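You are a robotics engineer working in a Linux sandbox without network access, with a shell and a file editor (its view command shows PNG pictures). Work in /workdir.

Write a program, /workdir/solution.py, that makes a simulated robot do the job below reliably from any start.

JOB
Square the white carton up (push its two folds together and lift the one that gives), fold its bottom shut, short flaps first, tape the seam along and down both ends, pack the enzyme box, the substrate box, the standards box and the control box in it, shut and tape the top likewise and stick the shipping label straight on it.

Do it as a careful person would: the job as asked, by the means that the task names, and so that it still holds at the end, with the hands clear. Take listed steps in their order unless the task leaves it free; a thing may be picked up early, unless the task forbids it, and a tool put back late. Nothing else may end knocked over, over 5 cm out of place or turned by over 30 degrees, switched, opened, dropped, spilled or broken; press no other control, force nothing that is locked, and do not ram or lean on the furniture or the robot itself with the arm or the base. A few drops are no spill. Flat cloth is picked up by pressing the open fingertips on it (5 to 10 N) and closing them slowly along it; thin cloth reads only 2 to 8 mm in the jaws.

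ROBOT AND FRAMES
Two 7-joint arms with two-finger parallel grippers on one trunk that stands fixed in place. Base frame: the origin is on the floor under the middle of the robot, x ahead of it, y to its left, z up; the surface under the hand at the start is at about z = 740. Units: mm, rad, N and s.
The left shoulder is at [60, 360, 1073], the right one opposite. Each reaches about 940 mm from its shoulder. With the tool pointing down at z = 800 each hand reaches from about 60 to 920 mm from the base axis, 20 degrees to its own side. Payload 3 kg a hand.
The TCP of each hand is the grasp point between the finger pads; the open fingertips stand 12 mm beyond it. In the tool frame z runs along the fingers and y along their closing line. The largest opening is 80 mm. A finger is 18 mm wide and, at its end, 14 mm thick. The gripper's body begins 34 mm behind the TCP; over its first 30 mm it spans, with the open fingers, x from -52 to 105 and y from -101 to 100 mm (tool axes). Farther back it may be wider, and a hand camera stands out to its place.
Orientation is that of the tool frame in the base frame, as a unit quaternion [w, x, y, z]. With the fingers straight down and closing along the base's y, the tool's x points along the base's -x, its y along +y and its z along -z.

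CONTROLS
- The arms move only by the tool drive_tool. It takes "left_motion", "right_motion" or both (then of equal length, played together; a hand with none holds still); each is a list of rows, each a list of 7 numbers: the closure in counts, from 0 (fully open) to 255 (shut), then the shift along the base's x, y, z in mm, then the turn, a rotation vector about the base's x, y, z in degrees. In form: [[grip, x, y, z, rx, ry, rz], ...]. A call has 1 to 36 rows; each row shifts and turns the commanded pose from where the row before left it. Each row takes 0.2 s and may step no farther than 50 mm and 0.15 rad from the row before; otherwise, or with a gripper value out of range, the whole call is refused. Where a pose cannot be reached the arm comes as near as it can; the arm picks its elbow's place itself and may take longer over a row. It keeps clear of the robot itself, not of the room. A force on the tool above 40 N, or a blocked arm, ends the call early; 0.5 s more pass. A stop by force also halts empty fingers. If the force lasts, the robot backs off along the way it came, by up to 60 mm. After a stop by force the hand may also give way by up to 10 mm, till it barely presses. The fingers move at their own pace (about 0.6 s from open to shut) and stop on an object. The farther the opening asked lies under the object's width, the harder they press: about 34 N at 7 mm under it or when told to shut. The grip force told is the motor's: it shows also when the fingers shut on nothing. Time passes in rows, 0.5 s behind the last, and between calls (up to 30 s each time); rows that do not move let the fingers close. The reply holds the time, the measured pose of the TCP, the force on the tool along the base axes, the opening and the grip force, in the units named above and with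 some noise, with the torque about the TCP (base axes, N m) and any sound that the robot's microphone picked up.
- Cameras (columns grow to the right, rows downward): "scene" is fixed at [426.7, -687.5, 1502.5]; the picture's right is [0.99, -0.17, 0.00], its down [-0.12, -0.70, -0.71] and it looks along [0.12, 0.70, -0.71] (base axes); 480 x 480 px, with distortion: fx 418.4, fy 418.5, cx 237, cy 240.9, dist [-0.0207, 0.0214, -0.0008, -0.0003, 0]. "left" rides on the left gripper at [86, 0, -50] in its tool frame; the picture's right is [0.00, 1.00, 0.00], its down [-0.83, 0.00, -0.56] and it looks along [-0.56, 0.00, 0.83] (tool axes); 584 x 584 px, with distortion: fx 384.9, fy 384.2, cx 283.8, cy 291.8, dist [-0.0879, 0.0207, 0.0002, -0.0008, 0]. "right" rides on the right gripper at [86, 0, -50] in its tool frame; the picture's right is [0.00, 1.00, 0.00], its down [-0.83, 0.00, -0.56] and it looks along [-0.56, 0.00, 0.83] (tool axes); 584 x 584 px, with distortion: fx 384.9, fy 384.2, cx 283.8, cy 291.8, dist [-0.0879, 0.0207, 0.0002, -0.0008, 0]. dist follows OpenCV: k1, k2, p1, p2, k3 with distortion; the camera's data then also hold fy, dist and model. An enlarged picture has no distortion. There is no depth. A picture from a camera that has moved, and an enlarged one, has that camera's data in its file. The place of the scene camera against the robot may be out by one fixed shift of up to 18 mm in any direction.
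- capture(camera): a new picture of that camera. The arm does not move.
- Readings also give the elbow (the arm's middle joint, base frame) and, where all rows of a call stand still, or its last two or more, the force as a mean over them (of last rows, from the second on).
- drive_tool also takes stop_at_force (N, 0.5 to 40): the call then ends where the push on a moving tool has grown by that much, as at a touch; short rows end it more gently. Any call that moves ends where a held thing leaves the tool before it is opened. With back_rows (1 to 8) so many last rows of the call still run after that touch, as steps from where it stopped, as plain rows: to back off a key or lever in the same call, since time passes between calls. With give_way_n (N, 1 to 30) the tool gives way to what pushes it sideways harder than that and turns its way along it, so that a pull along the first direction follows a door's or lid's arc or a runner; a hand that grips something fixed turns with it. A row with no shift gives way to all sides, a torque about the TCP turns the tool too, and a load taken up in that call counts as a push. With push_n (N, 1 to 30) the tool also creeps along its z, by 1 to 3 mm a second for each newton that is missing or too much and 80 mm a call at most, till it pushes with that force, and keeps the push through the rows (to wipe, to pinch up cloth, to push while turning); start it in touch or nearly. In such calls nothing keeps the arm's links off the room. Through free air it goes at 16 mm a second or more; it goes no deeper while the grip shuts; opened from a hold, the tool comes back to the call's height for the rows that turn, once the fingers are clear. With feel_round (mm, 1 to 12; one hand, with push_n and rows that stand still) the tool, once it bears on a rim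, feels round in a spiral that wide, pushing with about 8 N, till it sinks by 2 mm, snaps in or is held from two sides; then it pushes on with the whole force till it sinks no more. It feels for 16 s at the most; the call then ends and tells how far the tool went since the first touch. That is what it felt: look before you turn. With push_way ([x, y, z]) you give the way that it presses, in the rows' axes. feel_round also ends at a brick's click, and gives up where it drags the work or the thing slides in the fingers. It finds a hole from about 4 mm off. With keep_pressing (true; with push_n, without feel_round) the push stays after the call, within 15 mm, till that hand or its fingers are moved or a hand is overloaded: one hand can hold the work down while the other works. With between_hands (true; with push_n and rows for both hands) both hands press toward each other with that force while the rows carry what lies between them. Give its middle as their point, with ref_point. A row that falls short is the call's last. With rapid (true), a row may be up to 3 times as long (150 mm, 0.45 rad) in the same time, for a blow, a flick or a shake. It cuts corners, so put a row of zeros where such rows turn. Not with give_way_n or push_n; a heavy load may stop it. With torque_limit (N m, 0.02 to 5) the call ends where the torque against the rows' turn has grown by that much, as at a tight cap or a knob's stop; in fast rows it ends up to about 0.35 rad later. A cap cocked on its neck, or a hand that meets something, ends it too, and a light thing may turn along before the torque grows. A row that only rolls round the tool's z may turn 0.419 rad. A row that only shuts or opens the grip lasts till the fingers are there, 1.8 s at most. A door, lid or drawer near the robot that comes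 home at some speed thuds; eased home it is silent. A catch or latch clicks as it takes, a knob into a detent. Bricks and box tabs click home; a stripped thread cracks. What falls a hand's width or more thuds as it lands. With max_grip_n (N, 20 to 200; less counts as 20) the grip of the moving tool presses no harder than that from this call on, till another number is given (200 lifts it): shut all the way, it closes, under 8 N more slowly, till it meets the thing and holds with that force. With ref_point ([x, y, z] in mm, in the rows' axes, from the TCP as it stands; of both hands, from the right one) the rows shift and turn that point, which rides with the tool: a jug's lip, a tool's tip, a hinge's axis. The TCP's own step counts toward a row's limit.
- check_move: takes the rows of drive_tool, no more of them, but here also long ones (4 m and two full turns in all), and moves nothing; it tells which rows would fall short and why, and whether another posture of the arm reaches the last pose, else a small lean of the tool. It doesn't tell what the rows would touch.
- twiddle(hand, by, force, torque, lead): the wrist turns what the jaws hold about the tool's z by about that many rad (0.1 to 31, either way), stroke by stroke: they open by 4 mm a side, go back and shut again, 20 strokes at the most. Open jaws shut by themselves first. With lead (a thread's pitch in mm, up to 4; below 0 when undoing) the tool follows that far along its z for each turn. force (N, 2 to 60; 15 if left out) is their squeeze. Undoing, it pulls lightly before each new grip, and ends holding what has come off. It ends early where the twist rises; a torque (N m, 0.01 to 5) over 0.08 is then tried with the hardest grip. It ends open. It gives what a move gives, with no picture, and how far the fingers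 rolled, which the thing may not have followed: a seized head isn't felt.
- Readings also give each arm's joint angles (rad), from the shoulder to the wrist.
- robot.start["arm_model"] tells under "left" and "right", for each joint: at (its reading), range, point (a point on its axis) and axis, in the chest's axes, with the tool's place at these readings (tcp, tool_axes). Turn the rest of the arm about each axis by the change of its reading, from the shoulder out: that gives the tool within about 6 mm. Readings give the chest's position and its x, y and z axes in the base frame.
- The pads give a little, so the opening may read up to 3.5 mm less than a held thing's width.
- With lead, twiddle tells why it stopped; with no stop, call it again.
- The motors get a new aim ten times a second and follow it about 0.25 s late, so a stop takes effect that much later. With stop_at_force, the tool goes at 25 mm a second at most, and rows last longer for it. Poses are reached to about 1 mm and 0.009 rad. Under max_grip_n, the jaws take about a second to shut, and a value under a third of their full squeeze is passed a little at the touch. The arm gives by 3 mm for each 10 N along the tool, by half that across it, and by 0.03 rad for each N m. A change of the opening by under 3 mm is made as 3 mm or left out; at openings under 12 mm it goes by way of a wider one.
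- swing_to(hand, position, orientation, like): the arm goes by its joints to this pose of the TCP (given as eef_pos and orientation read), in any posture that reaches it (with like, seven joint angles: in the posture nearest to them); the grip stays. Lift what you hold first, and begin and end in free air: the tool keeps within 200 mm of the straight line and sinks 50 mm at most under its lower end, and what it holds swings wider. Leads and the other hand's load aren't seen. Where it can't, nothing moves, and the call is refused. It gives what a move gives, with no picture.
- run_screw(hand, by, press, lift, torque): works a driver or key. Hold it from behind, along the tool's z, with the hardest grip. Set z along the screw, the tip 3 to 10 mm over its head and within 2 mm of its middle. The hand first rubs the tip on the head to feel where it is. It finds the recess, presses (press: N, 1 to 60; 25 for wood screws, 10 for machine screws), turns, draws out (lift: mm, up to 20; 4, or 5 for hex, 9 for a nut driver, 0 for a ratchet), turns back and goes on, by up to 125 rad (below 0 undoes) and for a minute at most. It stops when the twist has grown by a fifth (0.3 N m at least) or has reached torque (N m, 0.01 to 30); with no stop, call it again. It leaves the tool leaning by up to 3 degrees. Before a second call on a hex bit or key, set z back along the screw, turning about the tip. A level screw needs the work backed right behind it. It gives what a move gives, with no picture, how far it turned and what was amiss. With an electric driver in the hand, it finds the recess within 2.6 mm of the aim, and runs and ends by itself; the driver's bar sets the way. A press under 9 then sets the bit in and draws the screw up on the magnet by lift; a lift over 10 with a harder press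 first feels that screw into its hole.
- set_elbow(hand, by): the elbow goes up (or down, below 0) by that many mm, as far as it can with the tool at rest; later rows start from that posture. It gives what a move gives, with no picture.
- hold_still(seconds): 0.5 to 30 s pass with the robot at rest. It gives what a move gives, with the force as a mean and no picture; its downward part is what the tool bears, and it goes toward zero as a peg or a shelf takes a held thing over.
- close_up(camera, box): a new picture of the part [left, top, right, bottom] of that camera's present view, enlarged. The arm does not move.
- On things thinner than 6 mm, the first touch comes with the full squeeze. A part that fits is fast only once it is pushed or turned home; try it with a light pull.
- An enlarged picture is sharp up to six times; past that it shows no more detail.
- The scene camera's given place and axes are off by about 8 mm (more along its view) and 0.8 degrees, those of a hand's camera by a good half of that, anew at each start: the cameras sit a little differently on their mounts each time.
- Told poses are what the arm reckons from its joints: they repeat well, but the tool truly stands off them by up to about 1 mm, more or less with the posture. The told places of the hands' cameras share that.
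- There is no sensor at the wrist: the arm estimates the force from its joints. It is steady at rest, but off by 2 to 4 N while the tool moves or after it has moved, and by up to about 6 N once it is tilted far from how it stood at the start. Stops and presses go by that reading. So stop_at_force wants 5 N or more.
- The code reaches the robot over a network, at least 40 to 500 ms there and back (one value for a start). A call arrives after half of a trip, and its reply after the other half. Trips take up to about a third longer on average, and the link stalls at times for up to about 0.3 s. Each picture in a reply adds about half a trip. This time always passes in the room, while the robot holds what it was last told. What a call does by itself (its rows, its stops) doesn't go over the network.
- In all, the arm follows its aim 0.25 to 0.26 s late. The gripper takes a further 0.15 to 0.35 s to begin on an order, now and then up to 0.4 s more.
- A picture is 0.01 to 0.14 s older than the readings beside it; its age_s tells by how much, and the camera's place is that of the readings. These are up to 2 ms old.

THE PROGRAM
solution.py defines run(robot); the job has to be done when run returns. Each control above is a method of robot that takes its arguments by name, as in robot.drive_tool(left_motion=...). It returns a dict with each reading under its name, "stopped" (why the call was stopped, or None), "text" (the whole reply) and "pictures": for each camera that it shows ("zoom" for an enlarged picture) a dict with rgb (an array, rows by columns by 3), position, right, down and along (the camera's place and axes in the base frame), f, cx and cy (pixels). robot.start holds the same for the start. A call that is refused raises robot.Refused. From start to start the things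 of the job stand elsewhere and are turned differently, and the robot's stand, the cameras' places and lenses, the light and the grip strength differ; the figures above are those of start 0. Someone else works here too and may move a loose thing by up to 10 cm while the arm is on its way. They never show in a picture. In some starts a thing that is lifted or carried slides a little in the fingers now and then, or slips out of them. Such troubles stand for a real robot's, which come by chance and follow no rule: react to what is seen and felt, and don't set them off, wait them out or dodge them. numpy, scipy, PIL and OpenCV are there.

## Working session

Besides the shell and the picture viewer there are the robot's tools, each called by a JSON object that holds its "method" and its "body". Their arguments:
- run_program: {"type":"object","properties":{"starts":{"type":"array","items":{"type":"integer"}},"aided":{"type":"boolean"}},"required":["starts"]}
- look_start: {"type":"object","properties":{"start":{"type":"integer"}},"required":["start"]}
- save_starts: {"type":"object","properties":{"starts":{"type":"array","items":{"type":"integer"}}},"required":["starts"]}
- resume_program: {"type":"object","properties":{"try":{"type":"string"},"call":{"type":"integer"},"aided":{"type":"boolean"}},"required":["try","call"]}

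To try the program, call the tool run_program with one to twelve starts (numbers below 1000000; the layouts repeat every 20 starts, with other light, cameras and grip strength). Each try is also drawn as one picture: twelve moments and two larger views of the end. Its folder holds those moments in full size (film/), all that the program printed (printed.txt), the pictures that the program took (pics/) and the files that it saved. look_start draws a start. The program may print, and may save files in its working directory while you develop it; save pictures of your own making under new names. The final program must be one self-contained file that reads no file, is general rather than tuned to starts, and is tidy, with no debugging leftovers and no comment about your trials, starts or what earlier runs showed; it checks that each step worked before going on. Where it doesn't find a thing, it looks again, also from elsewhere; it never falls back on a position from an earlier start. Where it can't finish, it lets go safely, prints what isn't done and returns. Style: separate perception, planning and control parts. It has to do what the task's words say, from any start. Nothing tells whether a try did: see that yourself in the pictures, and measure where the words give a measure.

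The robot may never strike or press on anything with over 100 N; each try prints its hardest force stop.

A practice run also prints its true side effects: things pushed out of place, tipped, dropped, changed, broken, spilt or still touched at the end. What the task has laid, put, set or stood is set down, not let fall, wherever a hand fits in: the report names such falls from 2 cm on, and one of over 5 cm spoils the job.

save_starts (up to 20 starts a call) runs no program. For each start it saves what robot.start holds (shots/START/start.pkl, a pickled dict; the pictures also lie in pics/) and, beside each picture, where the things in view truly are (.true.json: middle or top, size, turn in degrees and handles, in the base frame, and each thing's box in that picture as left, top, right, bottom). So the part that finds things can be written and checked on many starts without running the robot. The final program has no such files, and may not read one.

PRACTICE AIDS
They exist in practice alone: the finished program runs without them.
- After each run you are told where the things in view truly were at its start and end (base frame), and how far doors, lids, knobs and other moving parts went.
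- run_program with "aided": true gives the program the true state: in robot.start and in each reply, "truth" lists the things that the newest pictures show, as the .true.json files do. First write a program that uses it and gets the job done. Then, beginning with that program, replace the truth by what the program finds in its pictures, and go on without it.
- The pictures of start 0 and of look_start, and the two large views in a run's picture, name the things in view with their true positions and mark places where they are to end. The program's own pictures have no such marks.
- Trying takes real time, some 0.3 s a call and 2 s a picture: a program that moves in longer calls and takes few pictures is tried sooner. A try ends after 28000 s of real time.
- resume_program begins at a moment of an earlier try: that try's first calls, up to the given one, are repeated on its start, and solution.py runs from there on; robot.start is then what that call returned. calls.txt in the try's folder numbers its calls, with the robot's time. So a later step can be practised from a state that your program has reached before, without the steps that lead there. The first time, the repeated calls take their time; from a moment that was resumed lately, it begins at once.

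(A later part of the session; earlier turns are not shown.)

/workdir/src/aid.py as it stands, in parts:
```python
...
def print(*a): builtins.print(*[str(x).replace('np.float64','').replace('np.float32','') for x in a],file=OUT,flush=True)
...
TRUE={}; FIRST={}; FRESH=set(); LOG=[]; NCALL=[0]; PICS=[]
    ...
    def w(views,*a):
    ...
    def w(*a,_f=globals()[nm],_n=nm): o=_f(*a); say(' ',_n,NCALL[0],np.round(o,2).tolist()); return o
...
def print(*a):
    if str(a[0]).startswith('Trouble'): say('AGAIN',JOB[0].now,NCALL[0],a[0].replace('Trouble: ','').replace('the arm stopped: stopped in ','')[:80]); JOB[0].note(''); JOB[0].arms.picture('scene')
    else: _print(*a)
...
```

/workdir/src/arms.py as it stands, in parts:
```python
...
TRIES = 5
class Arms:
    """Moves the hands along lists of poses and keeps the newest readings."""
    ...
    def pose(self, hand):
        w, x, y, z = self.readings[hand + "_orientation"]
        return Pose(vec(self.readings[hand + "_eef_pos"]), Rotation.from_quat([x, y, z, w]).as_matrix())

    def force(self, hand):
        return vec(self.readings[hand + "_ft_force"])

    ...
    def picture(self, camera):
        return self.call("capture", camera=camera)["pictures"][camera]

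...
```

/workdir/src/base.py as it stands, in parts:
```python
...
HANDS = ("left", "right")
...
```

{"method": "run_program", "body": {"starts": [20,21,22,24,25,26], "aided": true}}

```text
start 20: the program ran to its end; ended at 1288 s after 494 calls; force stops 0; side effects: none; picture: runs/071_start20/film.png
truly, at the start (base frame, mm): white carton middle [517.0, 126.0, 742.0], turned -99.0 degrees; enzyme box middle [536.0, 389.0, 758.0], turned -134.0 degrees; white carton inside top [472.0, 132.0, 828.0], turned -99.0 degrees; substrate box middle [783.0, 308.0, 759.0], turned -80.0 degrees; standards box middle [631.0, 437.0, 757.0], turned -107.0 degrees; control box middle [707.0, 140.0, 756.0], turned -115.0 degrees; shipping label middle [565.0, -403.0, 815.0], turned -67.0 degrees; white carton back wall middle [491.0, -42.0, 752.0], turned to 178.0 degrees (shut 90.0, open 0.0); white carton back bottom flap middle [398.0, -28.0, 752.0], turned to 0.0 degrees (shut 90.0, open 0.0); white carton back top flap middle [584.0, -56.0, 752.0], turned to 0.0 degrees (shut 90.0, open 0.0); white carton left bottom flap middle [433.0, 174.0, 749.0], turned to 0.0 degrees (shut 90.0, open 0.0); white carton front bottom flap middle [424.0, 140.0, 742.0], turned to 0.0 degrees (shut 90.0, open 0.0); white carton left wall middle [522.0, 160.0, 749.0], turned to 2.0 degrees (shut 90.0, open 0.0); white carton front top flap middle [609.0, 112.0, 742.0], turned to 0.0 degrees (shut 90.0, open 0.0); blue tape gun middle [679.0, -195.0, 769.0], turned 1.0 degrees; white carton left top flap middle [611.0, 147.0, 749.0], turned to 0.0 degrees (shut 90.0, open 0.0)
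truly, at the end (base frame, mm): white carton middle [434.0, 133.0, 792.0], turned 78.0 degrees; shipping label middle [478.0, 128.0, 845.0], turned -14.0 degrees; label feeder middle [589.0, -393.0, 777.0], turned -67.0 degrees; white carton right top flap middle [538.0, 194.0, 838.0], turned to 91.6 degrees (shut 90.0, open 0.0); white carton right wall middle [546.0, 236.0, 792.0], turned to 87.8 degrees (shut 90.0, open 0.0); white carton front top flap middle [476.0, 123.0, 843.0], turned to 90.3 degrees (shut 90.0, open 0.0); white carton back top flap middle [563.0, 111.0, 843.0], turned to 90.0 degrees (shut 90.0, open 0.0)
truly, parts that move: white carton back wall turns from 90 (shut) to 0 (open) degrees: 178 at the start, 45 to 178 on the way, 92.2 at the end; white carton back bottom flap turns from 90 (shut) to 0 (open) degrees: 0 at the start, -85.6 to 90.3 on the way, 90 at the end; white carton back top flap turns from 90 (shut) to 0 (open) degrees: 0 at the start, -87.4 to 90.3 on the way, 90 at the end; white carton left bottom flap turns from 90 (shut) to 0 (open) degrees: 0 at the start, 0 to 153.1 on the way, 89.7 at the end; white carton front bottom flap turns from 90 (shut) to 0 (open) degrees: 0 at the start, -85.9 to 90.3 on the way, 90 at the end; white carton left wall turns from 90 (shut) to 0 (open) degrees: 2 at the start, 2 to 135 on the way, 87.8 at the end; white carton front top flap turns from 90 (shut) to 0 (open) degrees: 0 at the start, -86.5 to 90.3 on the way, 90.3 at the end; white carton left top flap turns from 90 (shut) to 0 (open) degrees: 0 at the start, -35.9 to 120.4 on the way, 90 at the end
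  tape_cover 215 [1.0, 1.0, 1.0]
  tape_cover 441 [1.0, 1.0, 1.0]
  print_cover 489 0.2
label [  3.4  42.4 105. ] -1.3 [844.0, 845.0]

start 21: the program ran to its end; ended at 1184 s after 526 calls; force stops 7, the hardest at 54 N; side effects: none; picture: runs/071_start21/film.png
truly, at the start (base frame, mm): white carton middle [468.0, 221.0, 742.0], turned -98.0 degrees; enzyme box middle [671.0, 436.0, 758.0], turned 124.0 degrees; white carton inside top [424.0, 227.0, 828.0], turned -98.0 degrees; substrate box middle [463.0, 581.0, 759.0], turned 0.0 degrees; standards box middle [654.0, 558.0, 757.0], turned 118.0 degrees; control box middle [480.0, 407.0, 756.0], turned 175.0 degrees; shipping label middle [565.0, -347.0, 815.0], turned -78.0 degrees; white carton back wall middle [445.0, 52.0, 752.0], turned to 178.0 degrees (shut 90.0, open 0.0); white carton back top flap middle [538.0, 39.0, 752.0], turned to 0.0 degrees (shut 90.0, open 0.0); white carton back bottom flap middle [352.0, 65.0, 752.0], turned to 0.0 degrees (shut 90.0, open 0.0); white carton front top flap middle [561.0, 208.0, 742.0], turned to 0.0 degrees (shut 90.0, open 0.0); white carton left wall middle [473.0, 255.0, 749.0], turned to 2.0 degrees (shut 90.0, open 0.0); white carton left top flap middle [562.0, 243.0, 749.0], turned to 0.0 degrees (shut 90.0, open 0.0); blue tape gun middle [486.0, -157.0, 769.0], turned -5.0 degrees; white carton front bottom flap middle [375.0, 233.0, 742.0], turned to 0.0 degrees (shut 90.0, open 0.0); white carton left bottom flap middle [383.0, 268.0, 749.0], turned to 0.0 degrees (shut 90.0, open 0.0)
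truly, at the end (base frame, mm): white carton middle [437.0, 231.0, 792.0], turned 3.0 degrees; standards box middle [627.0, 645.0, 757.0], turned 100.0 degrees; control box middle [380.0, 649.0, 756.0], turned -80.0 degrees; shipping label middle [565.0, -347.0, 815.0], turned -78.0 degrees; label feeder middle [590.0, -341.0, 777.0], turned -78.0 degrees; blue tape gun middle [486.0, -157.0, 769.0], turned -5.0 degrees
truly, parts that move: white carton back wall turns from 90 (shut) to 0 (open) degrees: 178 at the start, 45 to 178 on the way, 92.2 at the end; white carton back top flap turns from 90 (shut) to 0 (open) degrees: 0 at the start, -85.4 to 1.7 on the way, -43.4 at the end; white carton back bottom flap turns from 90 (shut) to 0 (open) degrees: 0 at the start, -85.7 to 90.3 on the way, 89.9 at the end; white carton front top flap turns from 90 (shut) to 0 (open) degrees: 0 at the start, -87.2 to 1 on the way, -44.1 at the end; white carton left wall turns from 90 (shut) to 0 (open) degrees: 2 at the start, 2 to 135 on the way, 87.8 at the end; white carton left top flap turns from 90 (shut) to 0 (open) degrees: 0 at the start, -36.3 to 0 on the way, -36 at the end; white carton front bottom flap turns from 90 (shut) to 0 (open) degrees: 0 at the start, -86.6 to 90.3 on the way, 90 at the end; white carton left bottom flap turns from 90 (shut) to 0 (open) degrees: 0 at the start, 0 to 151.3 on the way, 89.7 at the end
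  tape_cover 203 [0.99, 1.0, 1.0]
AGAIN substrate 283 row 8 (left hand): the force on the tool passed its limit at 40 N (the readings 
  unseen 296 find_box the substrate box isn't to be seen 0
AGAIN substrate 308 row 8 (left hand): the held thing left the tool; the commanded pose is now the m
  unseen 320 find_box the substrate box isn't to be seen 0
AGAIN substrate 342 row 5 (left hand): the held thing left the tool; the commanded pose is now the m
  unseen 354 find_box the substrate box isn't to be seen 0
AGAIN substrate 380 row 19 (left hand): the force on the tool passed its limit at 54 N (the readings
AGAIN standards 415 row 3 (left hand): the force on the tool passed its limit at 41 N (the readings 
  unseen 427 find_box the standards box isn't to be seen 0
AGAIN standards 442 row 2 (left hand): the force on the tool passed its limit at 46 N (the readings 
  unseen 454 find_box the standards box isn't to be seen 0
AGAIN standards 469 row 2 (left hand): the force on the tool passed its limit at 48 N (the readings 
  unseen 482 find_box the standards box isn't to be seen 0
AGAIN standards 496 row 12 (left hand): the force on the tool passed its limit at 41 N (the readings
  unseen 510 find_box the standards box isn't to be seen 0
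AGAIN standards 525 row 2 (left hand): the force on the tool passed its limit at 41 N (the readings 
FAILED standards

start 22: the program ran to its end; ended at 414 s after 163 calls; force stops 1, the hardest at 40 N; side effects: none; picture: runs/071_start22/film.png
truly, at the start (base frame, mm): white carton middle [671.0, 225.0, 742.0], turned -87.0 degrees; enzyme box middle [654.0, 442.0, 758.0], turned 118.0 degrees; white carton inside top [626.0, 222.0, 828.0], turned -87.0 degrees; substrate box middle [657.0, 589.0, 759.0], turned 10.0 degrees; standards box middle [510.0, 508.0, 757.0], turned -178.0 degrees; control box middle [778.0, 455.0, 756.0], turned -38.0 degrees; shipping label middle [662.0, -316.0, 815.0], turned -112.0 degrees; white carton back bottom flap middle [587.0, 50.0, 752.0], turned to 0.0 degrees (shut 90.0, open 0.0); white carton right bottom flap middle [592.0, 15.0, 745.0], turned to -0.0 degrees (shut 90.0, open 0.0); white carton back wall middle [680.0, 55.0, 752.0], turned to 178.0 degrees (shut 90.0, open 0.0); blue tape gun middle [643.0, -131.0, 769.0], turned -3.0 degrees; white carton front bottom flap middle [577.0, 220.0, 742.0], turned to 0.0 degrees (shut 90.0, open 0.0); white carton left bottom flap middle [579.0, 255.0, 749.0], turned to 0.0 degrees (shut 90.0, open 0.0); white carton back top flap middle [774.0, 60.0, 752.0], turned to 0.0 degrees (shut 90.0, open 0.0); white carton right top flap middle [772.0, 25.0, 745.0], turned to -0.0 degrees (shut 90.0, open 0.0); white carton left wall middle [669.0, 260.0, 749.0], turned to 2.0 degrees (shut 90.0, open 0.0)
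truly, at the end (base frame, mm): white carton middle [518.0, 181.0, 876.0], turned -94.0 degrees; enzyme box middle [586.0, 647.0, 758.0], turned 100.0 degrees; white carton inside top [604.0, 174.0, 921.0], turned -94.0 degrees; substrate box middle [670.0, 648.0, 759.0], turned 100.0 degrees; standards box middle [502.0, 648.0, 757.0], turned -80.0 degrees; control box middle [754.0, 647.0, 756.0], turned 100.0 degrees; shipping label middle [662.0, -316.0, 815.0], turned -112.0 degrees; white carton right bottom flap middle [594.0, 45.0, 966.0], turned to -0.0 degrees (shut 90.0, open 0.0); white carton left bottom flap middle [613.0, 288.0, 966.0], turned to -0.0 degrees (shut 90.0, open 0.0); white carton front bottom flap middle [518.0, 181.0, 970.0], turned to 0.2 degrees (shut 90.0, open 0.0); white carton back bottom flap middle [688.0, 152.0, 970.0], turned to 1.1 degrees (shut 90.0, open 0.0); white carton right wall middle [594.0, 45.0, 876.0], turned to 84.9 degrees (shut 90.0, open 0.0); white carton left wall middle [613.0, 288.0, 876.0], turned to 84.9 degrees (shut 90.0, open 0.0); white carton back wall middle [689.0, 152.0, 876.0], turned to 95.1 degrees (shut 90.0, open 0.0); white carton right top flap middle [594.0, 45.0, 787.0], turned to 0.0 degrees (shut 90.0, open 0.0); white carton left top flap middle [613.0, 288.0, 787.0], turned to -0.0 degrees (shut 90.0, open 0.0)
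truly, parts that move: white carton back bottom flap turns from 90 (shut) to 0 (open) degrees: 0 at the start, 0 to 1.1 on the way, 1.1 at the end; white carton right bottom flap turns from 90 (shut) to 0 (open) degrees: -0 at the start, -0 to -0 on the way, -0 at the end; white carton back wall turns from 90 (shut) to 0 (open) degrees: 178 at the start, 45 to 178 on the way, 95.1 at the end; white carton front bottom flap turns from 90 (shut) to 0 (open) degrees: 0 at the start, 0 to 0.2 on the way, 0.2 at the end; white carton left bottom flap turns from 90 (shut) to 0 (open) degrees: 0 at the start, 0 to 0 on the way, -0 at the end; white carton back top flap turns from 90 (shut) to 0 (open) degrees: 0 at the start, 0 to 0.1 on the way, 0.1 at the end; white carton right top flap turns from 90 (shut) to 0 (open) degrees: -0 at the start, -0 to -0 on the way, 0 at the end; white carton left wall turns from 90 (shut) to 0 (open) degrees: 2 at the start, 2 to 135 on the way, 84.9 at the end
AGAIN park 29 row 19 (left hand): the force on the tool passed its limit at 40 N (the readings
AGAIN stand 117 the right hand fell 27 mm short.
  unseen 125 find_tube the carton isn't to be seen 0.26
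  unseen 128 find_tube the carton isn't to be seen 0.34
AGAIN stand 128 the carton isn't to be seen.
  unseen 136 find_tube the carton isn't to be seen 0.28
  unseen 139 find_tube the carton isn't to be seen 0.34
AGAIN stand 139 the carton isn't to be seen.
  unseen 148 find_tube the carton isn't to be seen 0.27
  unseen 151 find_tube the carton isn't to be seen 0.37
AGAIN stand 151 the carton isn't to be seen.
  unseen 159 find_tube the carton isn't to be seen 0.28
  unseen 162 find_tube the carton isn't to be seen 0.34
AGAIN stand 162 the carton isn't to be seen.
FAILED stand

start 24: the program ran to its end; ended at 1136 s after 470 calls; force stops 0; side effects: none; picture: runs/071_start24/film.png
truly, at the start (base frame, mm): white carton middle [498.0, 67.0, 742.0], turned -58.0 degrees; enzyme box middle [524.0, 280.0, 758.0], turned -177.0 degrees; white carton inside top [460.0, 43.0, 828.0], turned -58.0 degrees; substrate box middle [614.0, 419.0, 759.0], turned -13.0 degrees; standards box middle [633.0, 258.0, 757.0], turned -44.0 degrees; control box middle [717.0, 142.0, 756.0], turned -50.0 degrees; shipping label middle [687.0, -484.0, 815.0], turned -112.0 degrees; blue tape gun middle [590.0, -286.0, 769.0], turned 7.0 degrees; white carton back wall middle [588.0, -78.0, 752.0], turned to 178.0 degrees (shut 90.0, open 0.0); white carton right bottom flap middle [530.0, -155.0, 745.0], turned to -0.0 degrees (shut 90.0, open 0.0); white carton back bottom flap middle [508.0, -127.0, 752.0], turned to 0.0 degrees (shut 90.0, open 0.0); white carton back top flap middle [667.0, -28.0, 752.0], turned to 0.0 degrees (shut 90.0, open 0.0); white carton left top flap middle [556.0, 144.0, 749.0], turned to 0.0 degrees (shut 90.0, open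 0.0); white carton front top flap middle [578.0, 116.0, 742.0], turned to 0.0 degrees (shut 90.0, open 0.0); white carton left wall middle [480.0, 97.0, 749.0], turned to 2.0 degrees (shut 90.0, open 0.0); leaflet middle [907.0, -35.0, 873.0], turned -90.0 degrees
truly, at the end (base frame, mm): white carton middle [520.0, 154.0, 792.0], turned -1.0 degrees; shipping label middle [530.0, 108.0, 845.0], turned -92.0 degrees; blue tape gun middle [591.0, -285.0, 769.0], turned 7.0 degrees; label feeder middle [711.0, -493.0, 777.0], turned -112.0 degrees; white carton front top flap middle [519.0, 110.0, 843.0], turned to 90.3 degrees (shut 90.0, open 0.0); white carton left top flap middle [442.0, 70.0, 839.0], turned to 90.0 degrees (shut 90.0, open 0.0)
truly, parts that move: white carton back wall turns from 90 (shut) to 0 (open) degrees: 178 at the start, 45 to 178 on the way, 92.2 at the end; white carton right bottom flap turns from 90 (shut) to 0 (open) degrees: -0 at the start, -0 to 151.7 on the way, 89.7 at the end; white carton back bottom flap turns from 90 (shut) to 0 (open) degrees: 0 at the start, -85.8 to 90.3 on the way, 90 at the end; white carton back top flap turns from 90 (shut) to 0 (open) degrees: 0 at the start, -85.3 to 90.3 on the way, 90.1 at the end; white carton left top flap turns from 90 (shut) to 0 (open) degrees: 0 at the start, -36.3 to 122.1 on the way, 90 at the end; white carton front top flap turns from 90 (shut) to 0 (open) degrees: 0 at the start, -86.9 to 90.3 on the way, 90.3 at the end; white carton left wall turns from 90 (shut) to 0 (open) degrees: 2 at the start, 2 to 135 on the way, 87.8 at the end; white carton left bottom flap turns from 90 (shut) to 0 (open) degrees: 0 at the start, 0 to 149.8 on the way, 89.7 at the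 end
  tape_cover 198 [1.0, 1.0, 1.0]
  tape_cover 426 [1.0, 1.0, 1.0]
  print_cover 465 0.22
label [  8.2  41.  105. ] -0.7 [844.0, 845.0]

start 25: the program ran to its end; ended at 259 s after 124 calls; force stops 1, the hardest at 40 N; side effects: none; picture: runs/071_start25/film.png
truly, at the start (base frame, mm): white carton middle [469.0, 129.0, 742.0], turned -109.0 degrees; enzyme box middle [680.0, 248.0, 758.0], turned -166.0 degrees; white carton inside top [427.0, 143.0, 828.0], turned -109.0 degrees; substrate box middle [379.0, 399.0, 759.0], turned -33.0 degrees; standards box middle [643.0, -21.0, 757.0], turned 25.0 degrees; control box middle [550.0, 324.0, 756.0], turned 160.0 degrees; shipping label middle [451.0, -493.0, 815.0], turned -65.0 degrees; white carton back top flap middle [502.0, -62.0, 752.0], turned to 0.0 degrees (shut 90.0, open 0.0); white carton right top flap middle [487.0, -94.0, 745.0], turned to -0.0 degrees (shut 90.0, open 0.0); white carton back wall middle [414.0, -32.0, 752.0], turned to 178.0 degrees (shut 90.0, open 0.0); white carton right wall middle [402.0, -65.0, 745.0], turned to 2.0 degrees (shut 90.0, open 0.0); white carton back bottom flap middle [325.0, -1.0, 752.0], turned to 0.0 degrees (shut 90.0, open 0.0); white carton right bottom flap middle [317.0, -36.0, 745.0], turned to -0.0 degrees (shut 90.0, open 0.0); white carton left wall middle [480.0, 162.0, 749.0], turned to 2.0 degrees (shut 90.0, open 0.0); white carton front top flap middle [558.0, 98.0, 742.0], turned to 0.0 degrees (shut 90.0, open 0.0); white carton left bottom flap middle [395.0, 191.0, 749.0], turned to 0.0 degrees (shut 90.0, open 0.0)
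truly, at the end (base frame, mm): white carton middle [519.0, 93.0, 742.0], turned -90.0 degrees; enzyme box middle [632.0, 494.0, 758.0], turned -80.0 degrees; white carton inside top [475.0, 92.0, 828.0], turned -90.0 degrees; substrate box middle [380.0, 492.0, 759.0], turned 100.0 degrees; standards box middle [462.0, 494.0, 757.0], turned 100.0 degrees; control box middle [547.0, 495.0, 756.0], turned -80.0 degrees; shipping label middle [451.0, -493.0, 815.0], turned -65.0 degrees; white carton back bottom flap middle [427.0, -56.0, 829.0], turned to 0.1 degrees (shut 90.0, open 0.0); white carton left bottom flap middle [429.0, 139.0, 787.0], turned to -0.0 degrees (shut 90.0, open 0.0); white carton back wall middle [521.0, -56.0, 829.0], turned to 150.7 degrees (shut 90.0, open 0.0); white carton left wall middle [519.0, 139.0, 787.0], turned to 29.3 degrees (shut 90.0, open 0.0); white carton back top flap middle [614.0, -55.0, 829.0], turned to 0.2 degrees (shut 90.0, open 0.0); white carton right wall middle [521.0, -103.0, 784.0], turned to 29.3 degrees (shut 90.0, open 0.0); white carton right top flap middle [611.0, -102.0, 784.0], turned to 0.0 degrees (shut 90.0, open 0.0); blue tape gun middle [436.0, -294.0, 769.0], turned 8.0 degrees; white carton left top flap middle [609.0, 140.0, 787.0], turned to -0.0 degrees (shut 90.0, open 0.0)
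truly, parts that move: white carton back top flap turns from 90 (shut) to 0 (open) degrees: 0 at the start, 0 to 0.2 on the way, 0.2 at the end; white carton right top flap turns from 90 (shut) to 0 (open) degrees: -0 at the start, -0 to -0 on the way, 0 at the end; white carton back wall turns from 90 (shut) to 0 (open) degrees: 178 at the start, 85.9 to 178 on the way, 150.7 at the end; white carton right wall turns from 90 (shut) to 0 (open) degrees: 2 at the start, 2 to 94.1 on the way, 29.3 at the end; white carton back bottom flap turns from 90 (shut) to 0 (open) degrees: 0 at the start, 0 to 0.1 on the way, 0.1 at the end; white carton right bottom flap turns from 90 (shut) to 0 (open) degrees: -0 at the start, -0 to -0 on the way, 0 at the end; white carton left wall turns from 90 (shut) to 0 (open) degrees: 2 at the start, 2 to 94.1 on the way, 29.3 at the end; white carton front top flap turns from 90 (shut) to 0 (open) degrees: 0 at the start, 0 to 0.1 on the way, 0.1 at the end
  off 49 park find_box {'x': 4.0}
AGAIN square 79 row 3 (right hand): the force on the tool passed its limit at 40 N (the readings
  unseen 87 find_tube the carton isn't to be seen 0.3
  unseen 90 find_tube the carton isn't to be seen 0.47
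AGAIN square 90 the carton isn't to be seen.
  unseen 98 find_tube the carton isn't to be seen 0.33
  unseen 101 find_tube the carton isn't to be seen 0.46
AGAIN square 101 the carton isn't to be seen.
  unseen 109 find_tube the carton isn't to be seen 0.33
  unseen 112 find_tube the carton isn't to be seen 0.47
AGAIN square 112 the carton isn't to be seen.
  unseen 120 find_tube the carton isn't to be seen 0.33
  unseen 123 find_tube the carton isn't to be seen 0.47
AGAIN square 123 the carton isn't to be seen.
FAILED square

start 26: the program ran to its end; ended at 392 s after 175 calls; force stops 1, the hardest at 40 N; side effects: none; picture: runs/071_start26/film.png
truly, at the start (base frame, mm): white carton middle [500.0, 198.0, 742.0], turned -77.0 degrees; enzyme box middle [595.0, 534.0, 758.0], turned 47.0 degrees; white carton inside top [456.0, 188.0, 828.0], turned -77.0 degrees; substrate box middle [492.0, 524.0, 759.0], turned -122.0 degrees; standards box middle [395.0, 387.0, 757.0], turned 135.0 degrees; control box middle [741.0, 443.0, 756.0], turned -145.0 degrees; shipping label middle [635.0, -341.0, 815.0], turned -66.0 degrees; white carton back wall middle [539.0, 33.0, 752.0], turned to 178.0 degrees (shut 90.0, open 0.0); white carton back top flap middle [630.0, 54.0, 752.0], turned to 0.0 degrees (shut 90.0, open 0.0); white carton back bottom flap middle [448.0, 11.0, 752.0], turned to 0.0 degrees (shut 90.0, open 0.0); blue tape gun middle [540.0, -142.0, 769.0], turned -6.0 degrees; white carton front top flap middle [591.0, 220.0, 742.0], turned to 0.0 degrees (shut 90.0, open 0.0); white carton front bottom flap middle [409.0, 176.0, 742.0], turned to 0.0 degrees (shut 90.0, open 0.0); white carton left wall middle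 [492.0, 232.0, 749.0], turned to 2.0 degrees (shut 90.0, open 0.0); white carton left top flap middle [579.0, 253.0, 749.0], turned to 0.0 degrees (shut 90.0, open 0.0); white carton left bottom flap middle [404.0, 211.0, 749.0], turned to 0.0 degrees (shut 90.0, open 0.0)
truly, at the end (base frame, mm): white carton middle [521.0, 161.0, 742.0], turned -89.0 degrees; enzyme box middle [632.0, 649.0, 758.0], turned 100.0 degrees; white carton inside top [477.0, 160.0, 828.0], turned -89.0 degrees; substrate box middle [464.0, 649.0, 759.0], turned -80.0 degrees; standards box middle [380.0, 646.0, 757.0], turned 100.0 degrees; control box middle [547.0, 649.0, 756.0], turned -80.0 degrees; shipping label middle [635.0, -341.0, 815.0], turned -66.0 degrees; white carton back bottom flap middle [427.0, 160.0, 915.0], turned to 0.2 degrees (shut 90.0, open 0.0); white carton back wall middle [521.0, 161.0, 915.0], turned to 89.9 degrees (shut 90.0, open 0.0); white carton right bottom flap middle [433.0, 38.0, 828.0], turned to 0.0 degrees (shut 90.0, open 0.0); white carton left bottom flap middle [429.0, 281.0, 829.0], turned to -0.0 degrees (shut 90.0, open 0.0); white carton right wall middle [523.0, 39.0, 829.0], turned to 90.1 degrees (shut 90.0, open 0.0); white carton front bottom flap middle [427.0, 159.0, 742.0], turned to 0.1 degrees (shut 90.0, open 0.0); white carton left wall middle [519.0, 283.0, 829.0], turned to 90.1 degrees (shut 90.0, open 0.0); white carton back top flap middle [615.0, 163.0, 915.0], turned to 0.2 degrees (shut 90.0, open 0.0); white carton left top flap middle [609.0, 284.0, 829.0], turned to -0.0 degrees (shut 90.0, open 0.0)
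truly, parts that move: white carton back wall turns from 90 (shut) to 0 (open) degrees: 178 at the start, 45 to 178 on the way, 89.9 at the end; white carton back top flap turns from 90 (shut) to 0 (open) degrees: 0 at the start, 0 to 0.2 on the way, 0.2 at the end; white carton back bottom flap turns from 90 (shut) to 0 (open) degrees: 0 at the start, 0 to 0.2 on the way, 0.2 at the end; white carton front top flap turns from 90 (shut) to 0 (open) degrees: 0 at the start, 0 to 0.1 on the way, 0.1 at the end; white carton front bottom flap turns from 90 (shut) to 0 (open) degrees: 0 at the start, 0 to 0.2 on the way, 0.1 at the end; white carton left wall turns from 90 (shut) to 0 (open) degrees: 2 at the start, 2 to 135 on the way, 90.1 at the end; white carton left top flap turns from 90 (shut) to 0 (open) degrees: 0 at the start, 0 to 0 on the way, -0 at the end; white carton left bottom flap turns from 90 (shut) to 0 (open) degrees: 0 at the start, 0 to 0 on the way, -0 at the end
  off 40 park find_box {'yaw': -2.9}
AGAIN square 85 row 3 (right hand): the force on the tool passed its limit at 40 N (the readings
AGAIN stand 117 the right hand fell 12 mm short.
AGAIN stand 131 the right hand fell 13 mm short.
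AGAIN stand 146 the right hand fell 12 mm short.
AGAIN stand 160 the right hand fell 13 mm short.
AGAIN stand 174 the right hand fell 12 mm short.
FAILED stand
```

```bash
cd /workdir; for s in 25 26 22; do echo == $s; sed -n '/^square/,$p' runs/071_start$s/log.txt | grep -v unseen | head -13 | cut -c1-165; done; grep -h " press " runs/071*/log.txt | cut -c1-150; echo; grep -B2 -A3 "STOP 29" runs/071_start22/log.txt | cut -c1-165
```

```text
== 25
square 72 153.4
  75 down l[-1  1  1]w49.9q0.5,0.5,-0.3,2.4,0.5,0.2,-1.8 r[-1  0 -2]w80.0q0.3,0.5,0.2,2.3,0.4,0.2,0.1 
  78 press l[ 1 11 -9]w49.9q-0.1,0.5,0.3,2.4,1.2,0.6,-2.5 r[-4 -3 25]w80.0q0.5,0.2,0.1,2.2,0.2,0.6,0.4 
  STOP 79 stopped in row 3 (right hand): the force on the tool passed its limit at 40 N (the reading [518. 204. 802.] [522. -31. 933.]
AGAIN square 79 row 3 (right hand): the force on the tool passed its limit at 40 N (the readings
  79  l[0 3 0]w49.9q-0.1,0.4,0.3,2.4,1.2,0.6,-2.5 r[-1  1  1]w80.0q0.5,0.2,0.1,2.2,0.2,0.6,0.4 
AGAIN square 90 the carton isn't to be seen.
  90  l[-1  0 -2]w80.0q-0.2,-0.4,0.7,2.1,0.2,1.5,-0.6 r[ 0  1 -1]w80.0q0.3,-0.2,-0.0,2.0,-0.1,1.4,-1.3 
AGAIN square 101 the carton isn't to be seen.
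  101  l[-1  1 -1]w80.0q-0.2,-0.4,0.7,2.1,0.2,1.5,-0.6 r[0 0 0]w80.0q0.2,-0.2,0.1,2.0,-0.1,1.4,-1.3 
AGAIN square 112 the carton isn't to be seen.
  112  l[-1  0  0]w80.0q-0.2,-0.4,0.7,2.1,0.1,1.5,-0.6 r[-1 -1 -1]w80.0q0.1,-0.2,0.2,2.0,-0.0,1.4,-1.4 
AGAIN square 123 the carton isn't to be seen.
== 26
square 77 151.4
  80 down l[2 0 3]w49.5q-0.9,0.6,0.6,2.4,-0.9,0.4,-1.1 r[-1 -2  1]w79.9q0.7,0.6,0.0,2.0,0.4,0.3,0.3 
  84 press l[ 0  8 -4]w49.5q-1.3,1.0,1.0,2.4,-0.6,0.4,-1.5 r[ 0 -5 22]w79.9q0.8,0.4,-0.1,2.0,0.3,0.7,0.5 
  STOP 85 stopped in row 3 (right hand): the force on the tool passed its limit at 40 N (the reading [519. 314. 807.] [522.  79. 932.]
AGAIN square 85 row 3 (right hand): the force on the tool passed its limit at 40 N (the readings
  85  l[-1  3  5]w49.5q-1.4,1.0,1.1,2.5,-0.5,0.5,-1.5 r[-2 -3  0]w79.9q0.8,0.4,-0.1,2.0,0.3,0.7,0.5 
  swing 90 left [-2.4, 0.6, 2.3, 2.4, -0.4, 1.2, 0.2]
  94 tube  520.5 202.5 0.7 30.6  s0.77  
  97 down l[-1  0  3]w49.5q0.1,0.5,-0.0,2.5,0.1,0.2,-1.6 r[ 1 -2  0]w79.9q0.8,0.4,-0.2,2.2,0.5,0.5,0.1 
  100 press l[-1  8 -2]w49.5q-0.9,0.6,0.8,2.4,0.6,0.4,-2.3 r[-1 -4 21]w79.9q1.0,0.4,-0.2,2.0,0.4,0.7,0.5 
  103 over l[ 1 -2  1]w49.5q-1.1,-0.3,0.8,2.4,0.2,0.9,-2.0 r[ 0 -1  4]w79.9q1.1,0.8,-0.3,1.4,0.2,1.0,0.7 
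  109 tube  520.6 162.0 1.0 89.4  s0.76  
stand 110 264.0
== 22
square 92 213.6
  95 down l[1 2 1]w49.6q0.1,0.6,-0.2,2.2,0.3,0.4,-2.0 r[1 2 3]w80.0q0.7,0.8,-0.1,1.8,0.5,0.5,0.2 
  99 press l[-1 10 -8]w49.6q-0.3,0.6,0.3,2.1,0.9,0.7,-2.4 r[-1 -3 20]w80.0q0.8,0.6,-0.2,1.7,0.3,0.8,0.5 
  102 over l[-1  1 -1]w49.6q-0.3,0.1,0.1,2.1,0.0,1.0,-1.8 r[1 3 5]w80.0q0.9,1.0,-0.2,1.0,0.2,1.1,0.7 
  108 tube  593.6 172.4 0.5 90.1  s0.76  
stand 109 286.1
  115 pinch l[-1  1 -2]w79.7q-0.4,-0.4,0.2,2.4,0.1,1.1,-0.2 r[-1  0  4]w3.2q1.1,0.6,0.1,2.0,-2.1,1.4,1.1 
  short 116 right 27 [0.56, 1.09, 0.41, 0.6, -0.36, 1.37, -0.79]
AGAIN stand 117 the right hand fell 27 mm short.
  117  l[-2  0 -2]w79.7q-0.4,-0.4,0.2,2.4,0.1,1.1,-0.2 r[1 1 2]w40.3q0.6,1.1,0.4,0.5,-0.4,1.4,-0.8 
  short 120 right 60 [0.59, 1.15, 0.43, 0.45, -0.38, 1.46, -0.81]
AGAIN stand 128 the carton isn't to be seen.
  128  l[-1  2  0]w79.7q-0.1,-0.3,0.2,2.1,0.0,1.4,-0.9 r[0 1 3]w80.0q-0.2,0.4,0.9,1.4,-0.3,1.5,-0.9 
  92 press l[ 1  9 -7]w49.9q-0.5,0.5,0.6,2.4,1.0,0.5,-2.5 r[-3 -3 23]w80.0q0.7,0.3,0.0,2.1,0.2,0.6,0.5 
  81 press l[ 0 11 -6]w50.0q0.3,0.5,-0.3,2.4,1.3,0.8,-2.7 r[ 0 -2 21]w80.0q0.7,0.3,0.0,2.0,0.2,0.7,0.6 
  99 press l[-1 10 -8]w49.6q-0.3,0.6,0.3,2.1,0.9,0.7,-2.4 r[-1 -3 20]w80.0q0.8,0.6,-0.2,1.7,0.3,0.8,0.5 
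  78 press l[ 1  6 -9]w50.0q-0.5,0.6,0.7,2.4,1.0,0.4,-2.4 r[-3 -2 25]w79.9q0.7,0.2,-0.1,2.2,0.3,0.6,0.4 
  78 press l[ 1 11 -9]w49.9q-0.1,0.5,0.3,2.4,1.2,0.6,-2.5 r[-4 -3 25]w80.0q0.5,0.2,0.1,2.2,0.2,0.6,0.4 
  84 press l[ 0  8 -4]w49.5q-1.3,1.0,1.0,2.4,-0.6,0.4,-1.5 r[ 0 -5 22]w79.9q0.8,0.4,-0.1,2.0,0.3,0.7,0.5 
  100 press l[-1  8 -2]w49.5q-0.9,0.6,0.8,2.4,0.6,0.4,-2.3 r[-1 -4 21]w79.9q1.0,0.4,-0.2,2.0,0.4,0.7,0.5 

  22 box substrate 656.1 589.1 9.8 (80, 50, 38)  s0.75 [(0.83), (0.12), (0.1)] 
  STOP 26 stopped in row 6 (left hand): the held thing left the tool; the commanded pose is now the  [659. 602. 828.] [ 479. -431. 1080.]
  STOP 29 stopped in row 19 (left hand): the force on the tool passed its limit at 40 N (the reading [656. 589. 790.] [ 479. -431. 1080.]
AGAIN park 29 row 19 (left hand): the force on the tool passed its limit at 40 N (the readings
  29  l[0 1 1]w0.0q-0.4,0.7,-0.0,1.8,0.0,0.6,-0.2 r[1 0 1]w80.0q0.1,-0.4,-0.2,2.4,-0.1,1.1,-0.1 
  short 35 right 42 [0.33, 0.96, 0.19, 0.52, -0.13, 1.67, -1.42]
```

```bash
cd /workdir && sed -n '/^near/,$p' runs/071_start21/log.txt | grep -v -e unseen -e AGAIN -e swing | sed 's/stopped in row//; s/the force on the tool passed its limit//; s/(the readings.*[a-z] \[/[/; s/ r\[.*//' | head -42 | cut -c1-140
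```

```text
near 229 550.8
  234 near flap l[0 1 1]w3.2q2.4,-0.5,-2.0,2.2,-0.5,0.7,-0.9
  240 carton  459.9 162.6 -2.3 102.8 -43.7 -41.7 -36.1 -1.0 2.1  s0.78  
enzyme 241 573.2
  245 box enzyme 546.7 646.5 98.7 (70, 45, 36)  s0.82 [(0.89), (0.24), (0.23)] 
  254 down l[3 0 1]w43.7q1.5,0.8,-0.9,2.2,0.5,1.1,-1.5
  260 box enzyme 394.3 119.7 90.3 (70, 45, 36) [-64. -46.] s0.78 [(0.85), (0.38), (0.26)] 
  265 carton  451.7 151.3 2.5 102.8 -43.4 -42.1 -36.7 -0.8 2.3  s0.76  
substrate 266 633.6
  270 box substrate 462.8 647.8 100.4 (80, 50, 38)  s0.76 [(0.84), (0.14), (0.12)] 
  STOP 279  8 (left hand):  at 40 N (the readings [424. 176. 800.] [ 480. -434. 1081.]
  283  l[3 2 1]w71.8q1.6,-0.8,-2.1,2.3,-1.7,1.1,-0.6
  292 carton  449.3 147.7 2.7 102.8 -41.9 -41.8 -36.0 -0.6 2.3  s0.74  
  298 box substrate 462.9 645.3 100.1 (80, 50, 38)  s0.80 [(0.87), (0.09), (0.19)] 
  STOP 304  8 (left hand): the held thing left the tool; the commanded pose is now the  [476. 564. 967.] [ 480. -431. 1079.]
  308  l[1 2 1]w72.0q-0.1,0.5,-0.4,2.4,-1.2,0.4,-0.7
  316 carton  449.2 147.7 2.7 102.8 -41.9 -41.8 -36.0 -0.7 2.4  s0.75  
  322 box substrate 481.2 566.7 105.2 (80, 50, 38)  s0.68 [(0.76), (0.2), (0.26)] 
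  324 box substrate 481.6 566.9 105.4 (80, 50, 38)  s0.76 [(0.84), (0.14), (0.08)] 
  326 box substrate 481.7 567.7 105.1 (80, 50, 38)  s0.67 [(0.75), (0.11), (0.1)] 
  335 box substrate 463.7 647.0 100.2 (80, 50, 38)  s0.77 [(0.85), (0.18), (0.16)] 
  STOP 341  5 (left hand): the held thing left the tool; the commanded pose is now the  [478. 565. 900.] [ 480. -431. 1079.]
  342  l[2 0 0]w72.6q-0.0,0.1,-0.3,2.5,-0.9,0.7,-1.0
  350 carton  449.2 147.6 2.7 102.8 -42.0 -41.9 -36.2 -0.8 2.3  s0.75  
  356 box substrate 491.4 540.0 99.5 (80, 50, 38)  s0.69 [(0.77), 0, (0.47)] 
  358 box substrate 491.8 540.0 99.5 (80, 50, 38)  s0.75 [(0.82), (0.12), (0.23)] 
  360 box substrate 492.4 540.8 99.4 (80, 50, 38)  s0.61 [(0.69), (0.11), (0.06)] 
  369 box substrate 463.5 646.8 100.3 (80, 50, 38)  s0.76 [(0.83), (0.15), (0.14)] 
  378 down l[ 2  9 32]w48.8q0.5,0.5,0.1,2.2,-0.3,1.2,-0.9
  STOP 380  19 (left hand):  at 54 N (the reading [456. 181. 808.] [ 480. -430. 1080.]
  380  l[ 3 -2  6]w9.9q0.6,0.4,0.0,2.3,-0.6,0.9,-0.4
  388 carton  443.7 145.1 2.9 102.8 -42.0 -41.9 -36.1 -0.7 2.3  s0.77  
  392 box substrate 427.3 177.4 89.0 (80, 38, 50) [-15.  33.] s0.78 [(0.66), (0.78), (0.38)] 
  396 carton  443.6 145.0 2.9 102.8 -42.0 -41.8 -36.0 -0.7 2.3  s0.75  
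standards 397 904.0
  402 box standards 631.4 645.8 98.9 (75, 42, 34)  s0.77 [(0.84), (0.34), (0.18)] 
  STOP 411  3 (left hand):  at 41 N (the readings [448. 142. 820.] [ 480. -432. 1080.]
  415  l[1 1 2]w63.8q0.1,0.8,-0.5,1.9,0.0,0.4,-1.7
  423 carton  443.8 144.9 2.9 102.8 -42.0 -41.7 -35.7 -0.5 2.3  s0.78  
  429 box standards 630.7 643.9 99.7 (75, 42, 34)  s0.79 [(0.86), (0.32), (0.21)] 
  STOP 438  2 (left hand):  at 46 N (the readings [448. 142. 824.] [ 479. -432. 1080.]
  442  l[2 2 1]w63.8q0.1,0.9,-0.6,1.9,0.1,0.5,-1.8
```

```bash
cd /workdir && cat > src/extra.py <<'EOF'

def tr(a,tag):
    a.picture('scene'); a.picture('left'); t=TRUE['white carton']; w=[TRUE[n]['now'] if 'back' not in n else 180-TRUE[n]['now'] for n in FRESH if n.endswith('wall')]
    print('   ',tag,'white carton' in FRESH,t['centre'],t['tilt'],t['foot_top_z'],w[:1],*[f"{h[0]}{a.pose(h).p[1:]}{a.force(h)[1:]}" for h in HANDS])
_mb=Arms.move_both; _mo=Arms.move_one
def mb(s,pairs,**k):
    for p in pairs: _mb(s,[p],**k); tr(s,'b')
def mo(s,h,*p,**k):
    try: _mo(s,h,*p,**k)
    finally: tr(s,h)
Arms.move_both=mb; Arms.move_one=mo; TRIES=1
EOF
./b from 071_start25 square upto stand extra
```

```text
resume 071_start25 72
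```

{"method": "resume_program", "body": {"try": "071_start25", "call": 72, "aided": true}}

```text
start 25: the program ran to its end; ended at 236 s after 59 calls; force stops 0; side effects: none; picture: runs/072_start25/film.png
truly, at the start (base frame, mm): white carton middle [469.0, 129.0, 742.0], turned -109.0 degrees; enzyme box middle [680.0, 248.0, 758.0], turned -166.0 degrees; white carton inside top [427.0, 143.0, 828.0], turned -109.0 degrees; substrate box middle [379.0, 399.0, 759.0], turned -33.0 degrees; standards box middle [643.0, -21.0, 757.0], turned 25.0 degrees; control box middle [550.0, 324.0, 756.0], turned 160.0 degrees; shipping label middle [451.0, -493.0, 815.0], turned -65.0 degrees; white carton back top flap middle [502.0, -62.0, 752.0], turned to 0.0 degrees (shut 90.0, open 0.0); white carton right top flap middle [487.0, -94.0, 745.0], turned to -0.0 degrees (shut 90.0, open 0.0); white carton back wall middle [414.0, -32.0, 752.0], turned to 178.0 degrees (shut 90.0, open 0.0); white carton right wall middle [402.0, -65.0, 745.0], turned to 2.0 degrees (shut 90.0, open 0.0); white carton back bottom flap middle [325.0, -1.0, 752.0], turned to 0.0 degrees (shut 90.0, open 0.0); white carton right bottom flap middle [317.0, -36.0, 745.0], turned to -0.0 degrees (shut 90.0, open 0.0); white carton left wall middle [480.0, 162.0, 749.0], turned to 2.0 degrees (shut 90.0, open 0.0); white carton front top flap middle [558.0, 98.0, 742.0], turned to 0.0 degrees (shut 90.0, open 0.0); white carton left bottom flap middle [395.0, 191.0, 749.0], turned to 0.0 degrees (shut 90.0, open 0.0)
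truly, at the end (base frame, mm): white carton middle [520.0, 54.0, 742.0], turned -90.0 degrees; enzyme box middle [632.0, 494.0, 758.0], turned -80.0 degrees; substrate box middle [380.0, 492.0, 759.0], turned 100.0 degrees; standards box middle [462.0, 494.0, 757.0], turned 100.0 degrees; control box middle [547.0, 495.0, 756.0], turned -80.0 degrees; shipping label middle [451.0, -493.0, 815.0], turned -65.0 degrees; white carton back top flap middle [613.0, 53.0, 915.0], turned to 0.1 degrees (shut 90.0, open 0.0); white carton back bottom flap middle [426.0, 52.0, 915.0], turned to 0.1 degrees (shut 90.0, open 0.0); white carton back wall middle [520.0, 52.0, 915.0], turned to 90.5 degrees (shut 90.0, open 0.0); white carton right top flap middle [610.0, -68.0, 828.0], turned to 0.0 degrees (shut 90.0, open 0.0); white carton left bottom flap middle [429.0, 175.0, 829.0], turned to -0.0 degrees (shut 90.0, open 0.0); white carton left wall middle [519.0, 175.0, 829.0], turned to 89.5 degrees (shut 90.0, open 0.0); white carton right wall middle [520.0, -69.0, 829.0], turned to 89.5 degrees (shut 90.0, open 0.0); white carton left top flap middle [609.0, 175.0, 829.0], turned to -0.0 degrees (shut 90.0, open 0.0); leaflet middle [838.0, -44.0, 873.0], turned -88.0 degrees; white carton right bottom flap middle [430.0, -69.0, 828.0], turned to -0.0 degrees (shut 90.0, open 0.0)
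truly, parts that move: white carton back top flap turns from 90 (shut) to 0 (open) degrees: 0 at the start, 0 to 0.1 on the way, 0.1 at the end; white carton right top flap turns from 90 (shut) to 0 (open) degrees: -0 at the start, -0 to -0 on the way, 0 at the end; white carton back wall turns from 90 (shut) to 0 (open) degrees: 178 at the start, 45 to 178 on the way, 90.5 at the end; white carton right wall turns from 90 (shut) to 0 (open) degrees: 2 at the start, 2 to 135 on the way, 89.5 at the end; white carton back bottom flap turns from 90 (shut) to 0 (open) degrees: 0 at the start, 0 to 0.1 on the way, 0.1 at the end; white carton right bottom flap turns from 90 (shut) to 0 (open) degrees: -0 at the start, -0 to -0 on the way, -0 at the end; white carton left wall turns from 90 (shut) to 0 (open) degrees: 2 at the start, 2 to 135 on the way, 89.5 at the end; white carton front top flap turns from 90 (shut) to 0 (open) degrees: 0 at the start, 0 to 0.1 on the way, 0.1 at the end
```

```bash
cd /workdir && ./p | cut -c1-170
```

```text
square 73 154.5
    b True [520.0, 155.0, 742.0] 0 [740.0, 743.0] [2.0] l[295.9 761.9][0.3 0.8] r[-108.1  778.7][ 0.6 -1.2]
    b True [520.0, 155.0, 742.0] 0 [740.0, 743.0] [2.0] l[296.  753.8][1.3 0.4] r[-108.6  770.5][ 0.6 -1.2]
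  80 down l[0 1 0]w49.9q0.5,0.5,-0.3,2.4,0.5,0.3,-1.8 r[-3  1 -1]w80.0q0.3,0.5,0.2,2.3,0.4,0.2,0.1 
    b True [520.0, 156.0, 742.0] 0 [740.0, 743.0] [2.0] l[284.7 754.1][ 7.9 -0.3] r[-97.2 770.7][-5.3  1.7]
    b True [520.0, 155.0, 746.0] 2 [740.0, 753.0] [2.0] l[284.4 753.9][ 8.3 -0.2] r[-97.1 787.2][-5.2  0.6]
    b True [520.0, 155.0, 752.0] 5 [740.0, 763.0] [2.0] l[283.8 754. ][10.8 -0.7] r[-96.5 804.8][-6.3  0.2]
    b True [520.0, 154.0, 757.0] 7 [740.0, 774.0] [2.0] l[282.3 754.1][13.3 -0.2] r[-95.5 822. ][-8.9  0.1]
    b True [520.0, 143.0, 743.0] 1 [740.0, 747.0] [27.9] l[273.5 754. ][ 8.4 -1. ] r[-88.7 849.2][-4.5 -0.6]
    b True [520.0, 121.0, 746.0] 2 [740.0, 752.0] [47.6] l[253.6 759.9][13.1 -2.9] r[-79.6 883.3][-9.6  6.1]
    b True [521.0, 100.0, 752.0] 5 [740.0, 765.0] [65.8] l[233.4 769.8][15.  -1.1] r[-64.7 908.9][-7.9 11.2]
    b True [521.0, 87.0, 756.0] 7 [740.0, 772.0] [77.3] l[220.5 776. ][13.6 -4.1] r[-51.9 921.9][-7.4 12.1]
    b True [521.0, 74.0, 761.0] 9 [740.0, 781.0] [88.3] l[207.8 783.6][12.3 -6.3] r[-40.1 930.9][-4.6 13.2]
    b True [521.0, 66.0, 761.0] 9 [740.0, 782.0] [94.5] l[200.8 783.4][11.4 -5.3] r[-29.5 933.3][-2.3 15.2]
    right True [521.0, 66.0, 761.0] 9 [740.0, 781.0] [94.7] l[199.4 783.2][ 9.9 -7.9] r[-29.3 932.8][-2.3 21.5]
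  113 press l[ 1 10 -8]w49.9q-0.0,0.5,0.3,2.4,1.3,0.6,-2.5 r[-4 -2 22]w80.0q0.5,0.2,0.1,2.2,0.2,0.6,0.4 
    left True [521.0, 67.0, 742.0] 0 [740.0, 743.0] [84.8] l[ 358.7 1020.2][ 1.  -0.2] r[-30.6 930.1][-3.7 19.5]
    right True [519.0, 56.0, 742.0] 0 [740.0, 744.0] [135.0] l[ 358.7 1020.1][1.2 0.1] r[ 95.5 879.4][-0.9  5.5]
  120 over l[-1  1  0]w49.9q-0.1,-0.2,0.1,2.4,0.0,0.9,-1.6 r[-2  0  5]w80.0q0.7,0.5,0.1,1.8,-0.1,0.8,0.8 
    right True [520.0, 54.0, 742.0] 0 [740.0, 744.0] [89.6] l[ 359.  1020.1][1.3 0.6] r[-29.7 930.5][ 1.4 18.5]
    right True [520.0, 54.0, 742.0] 0 [740.0, 743.0] [89.5] l[ 358.9 1019.9][1.6 0.3] r[-30.1 939.8][ 0.5 -0.8]
  130 tube  519.5 53.8 -0.0 88.5  s0.81  
stand 131 235.9
```

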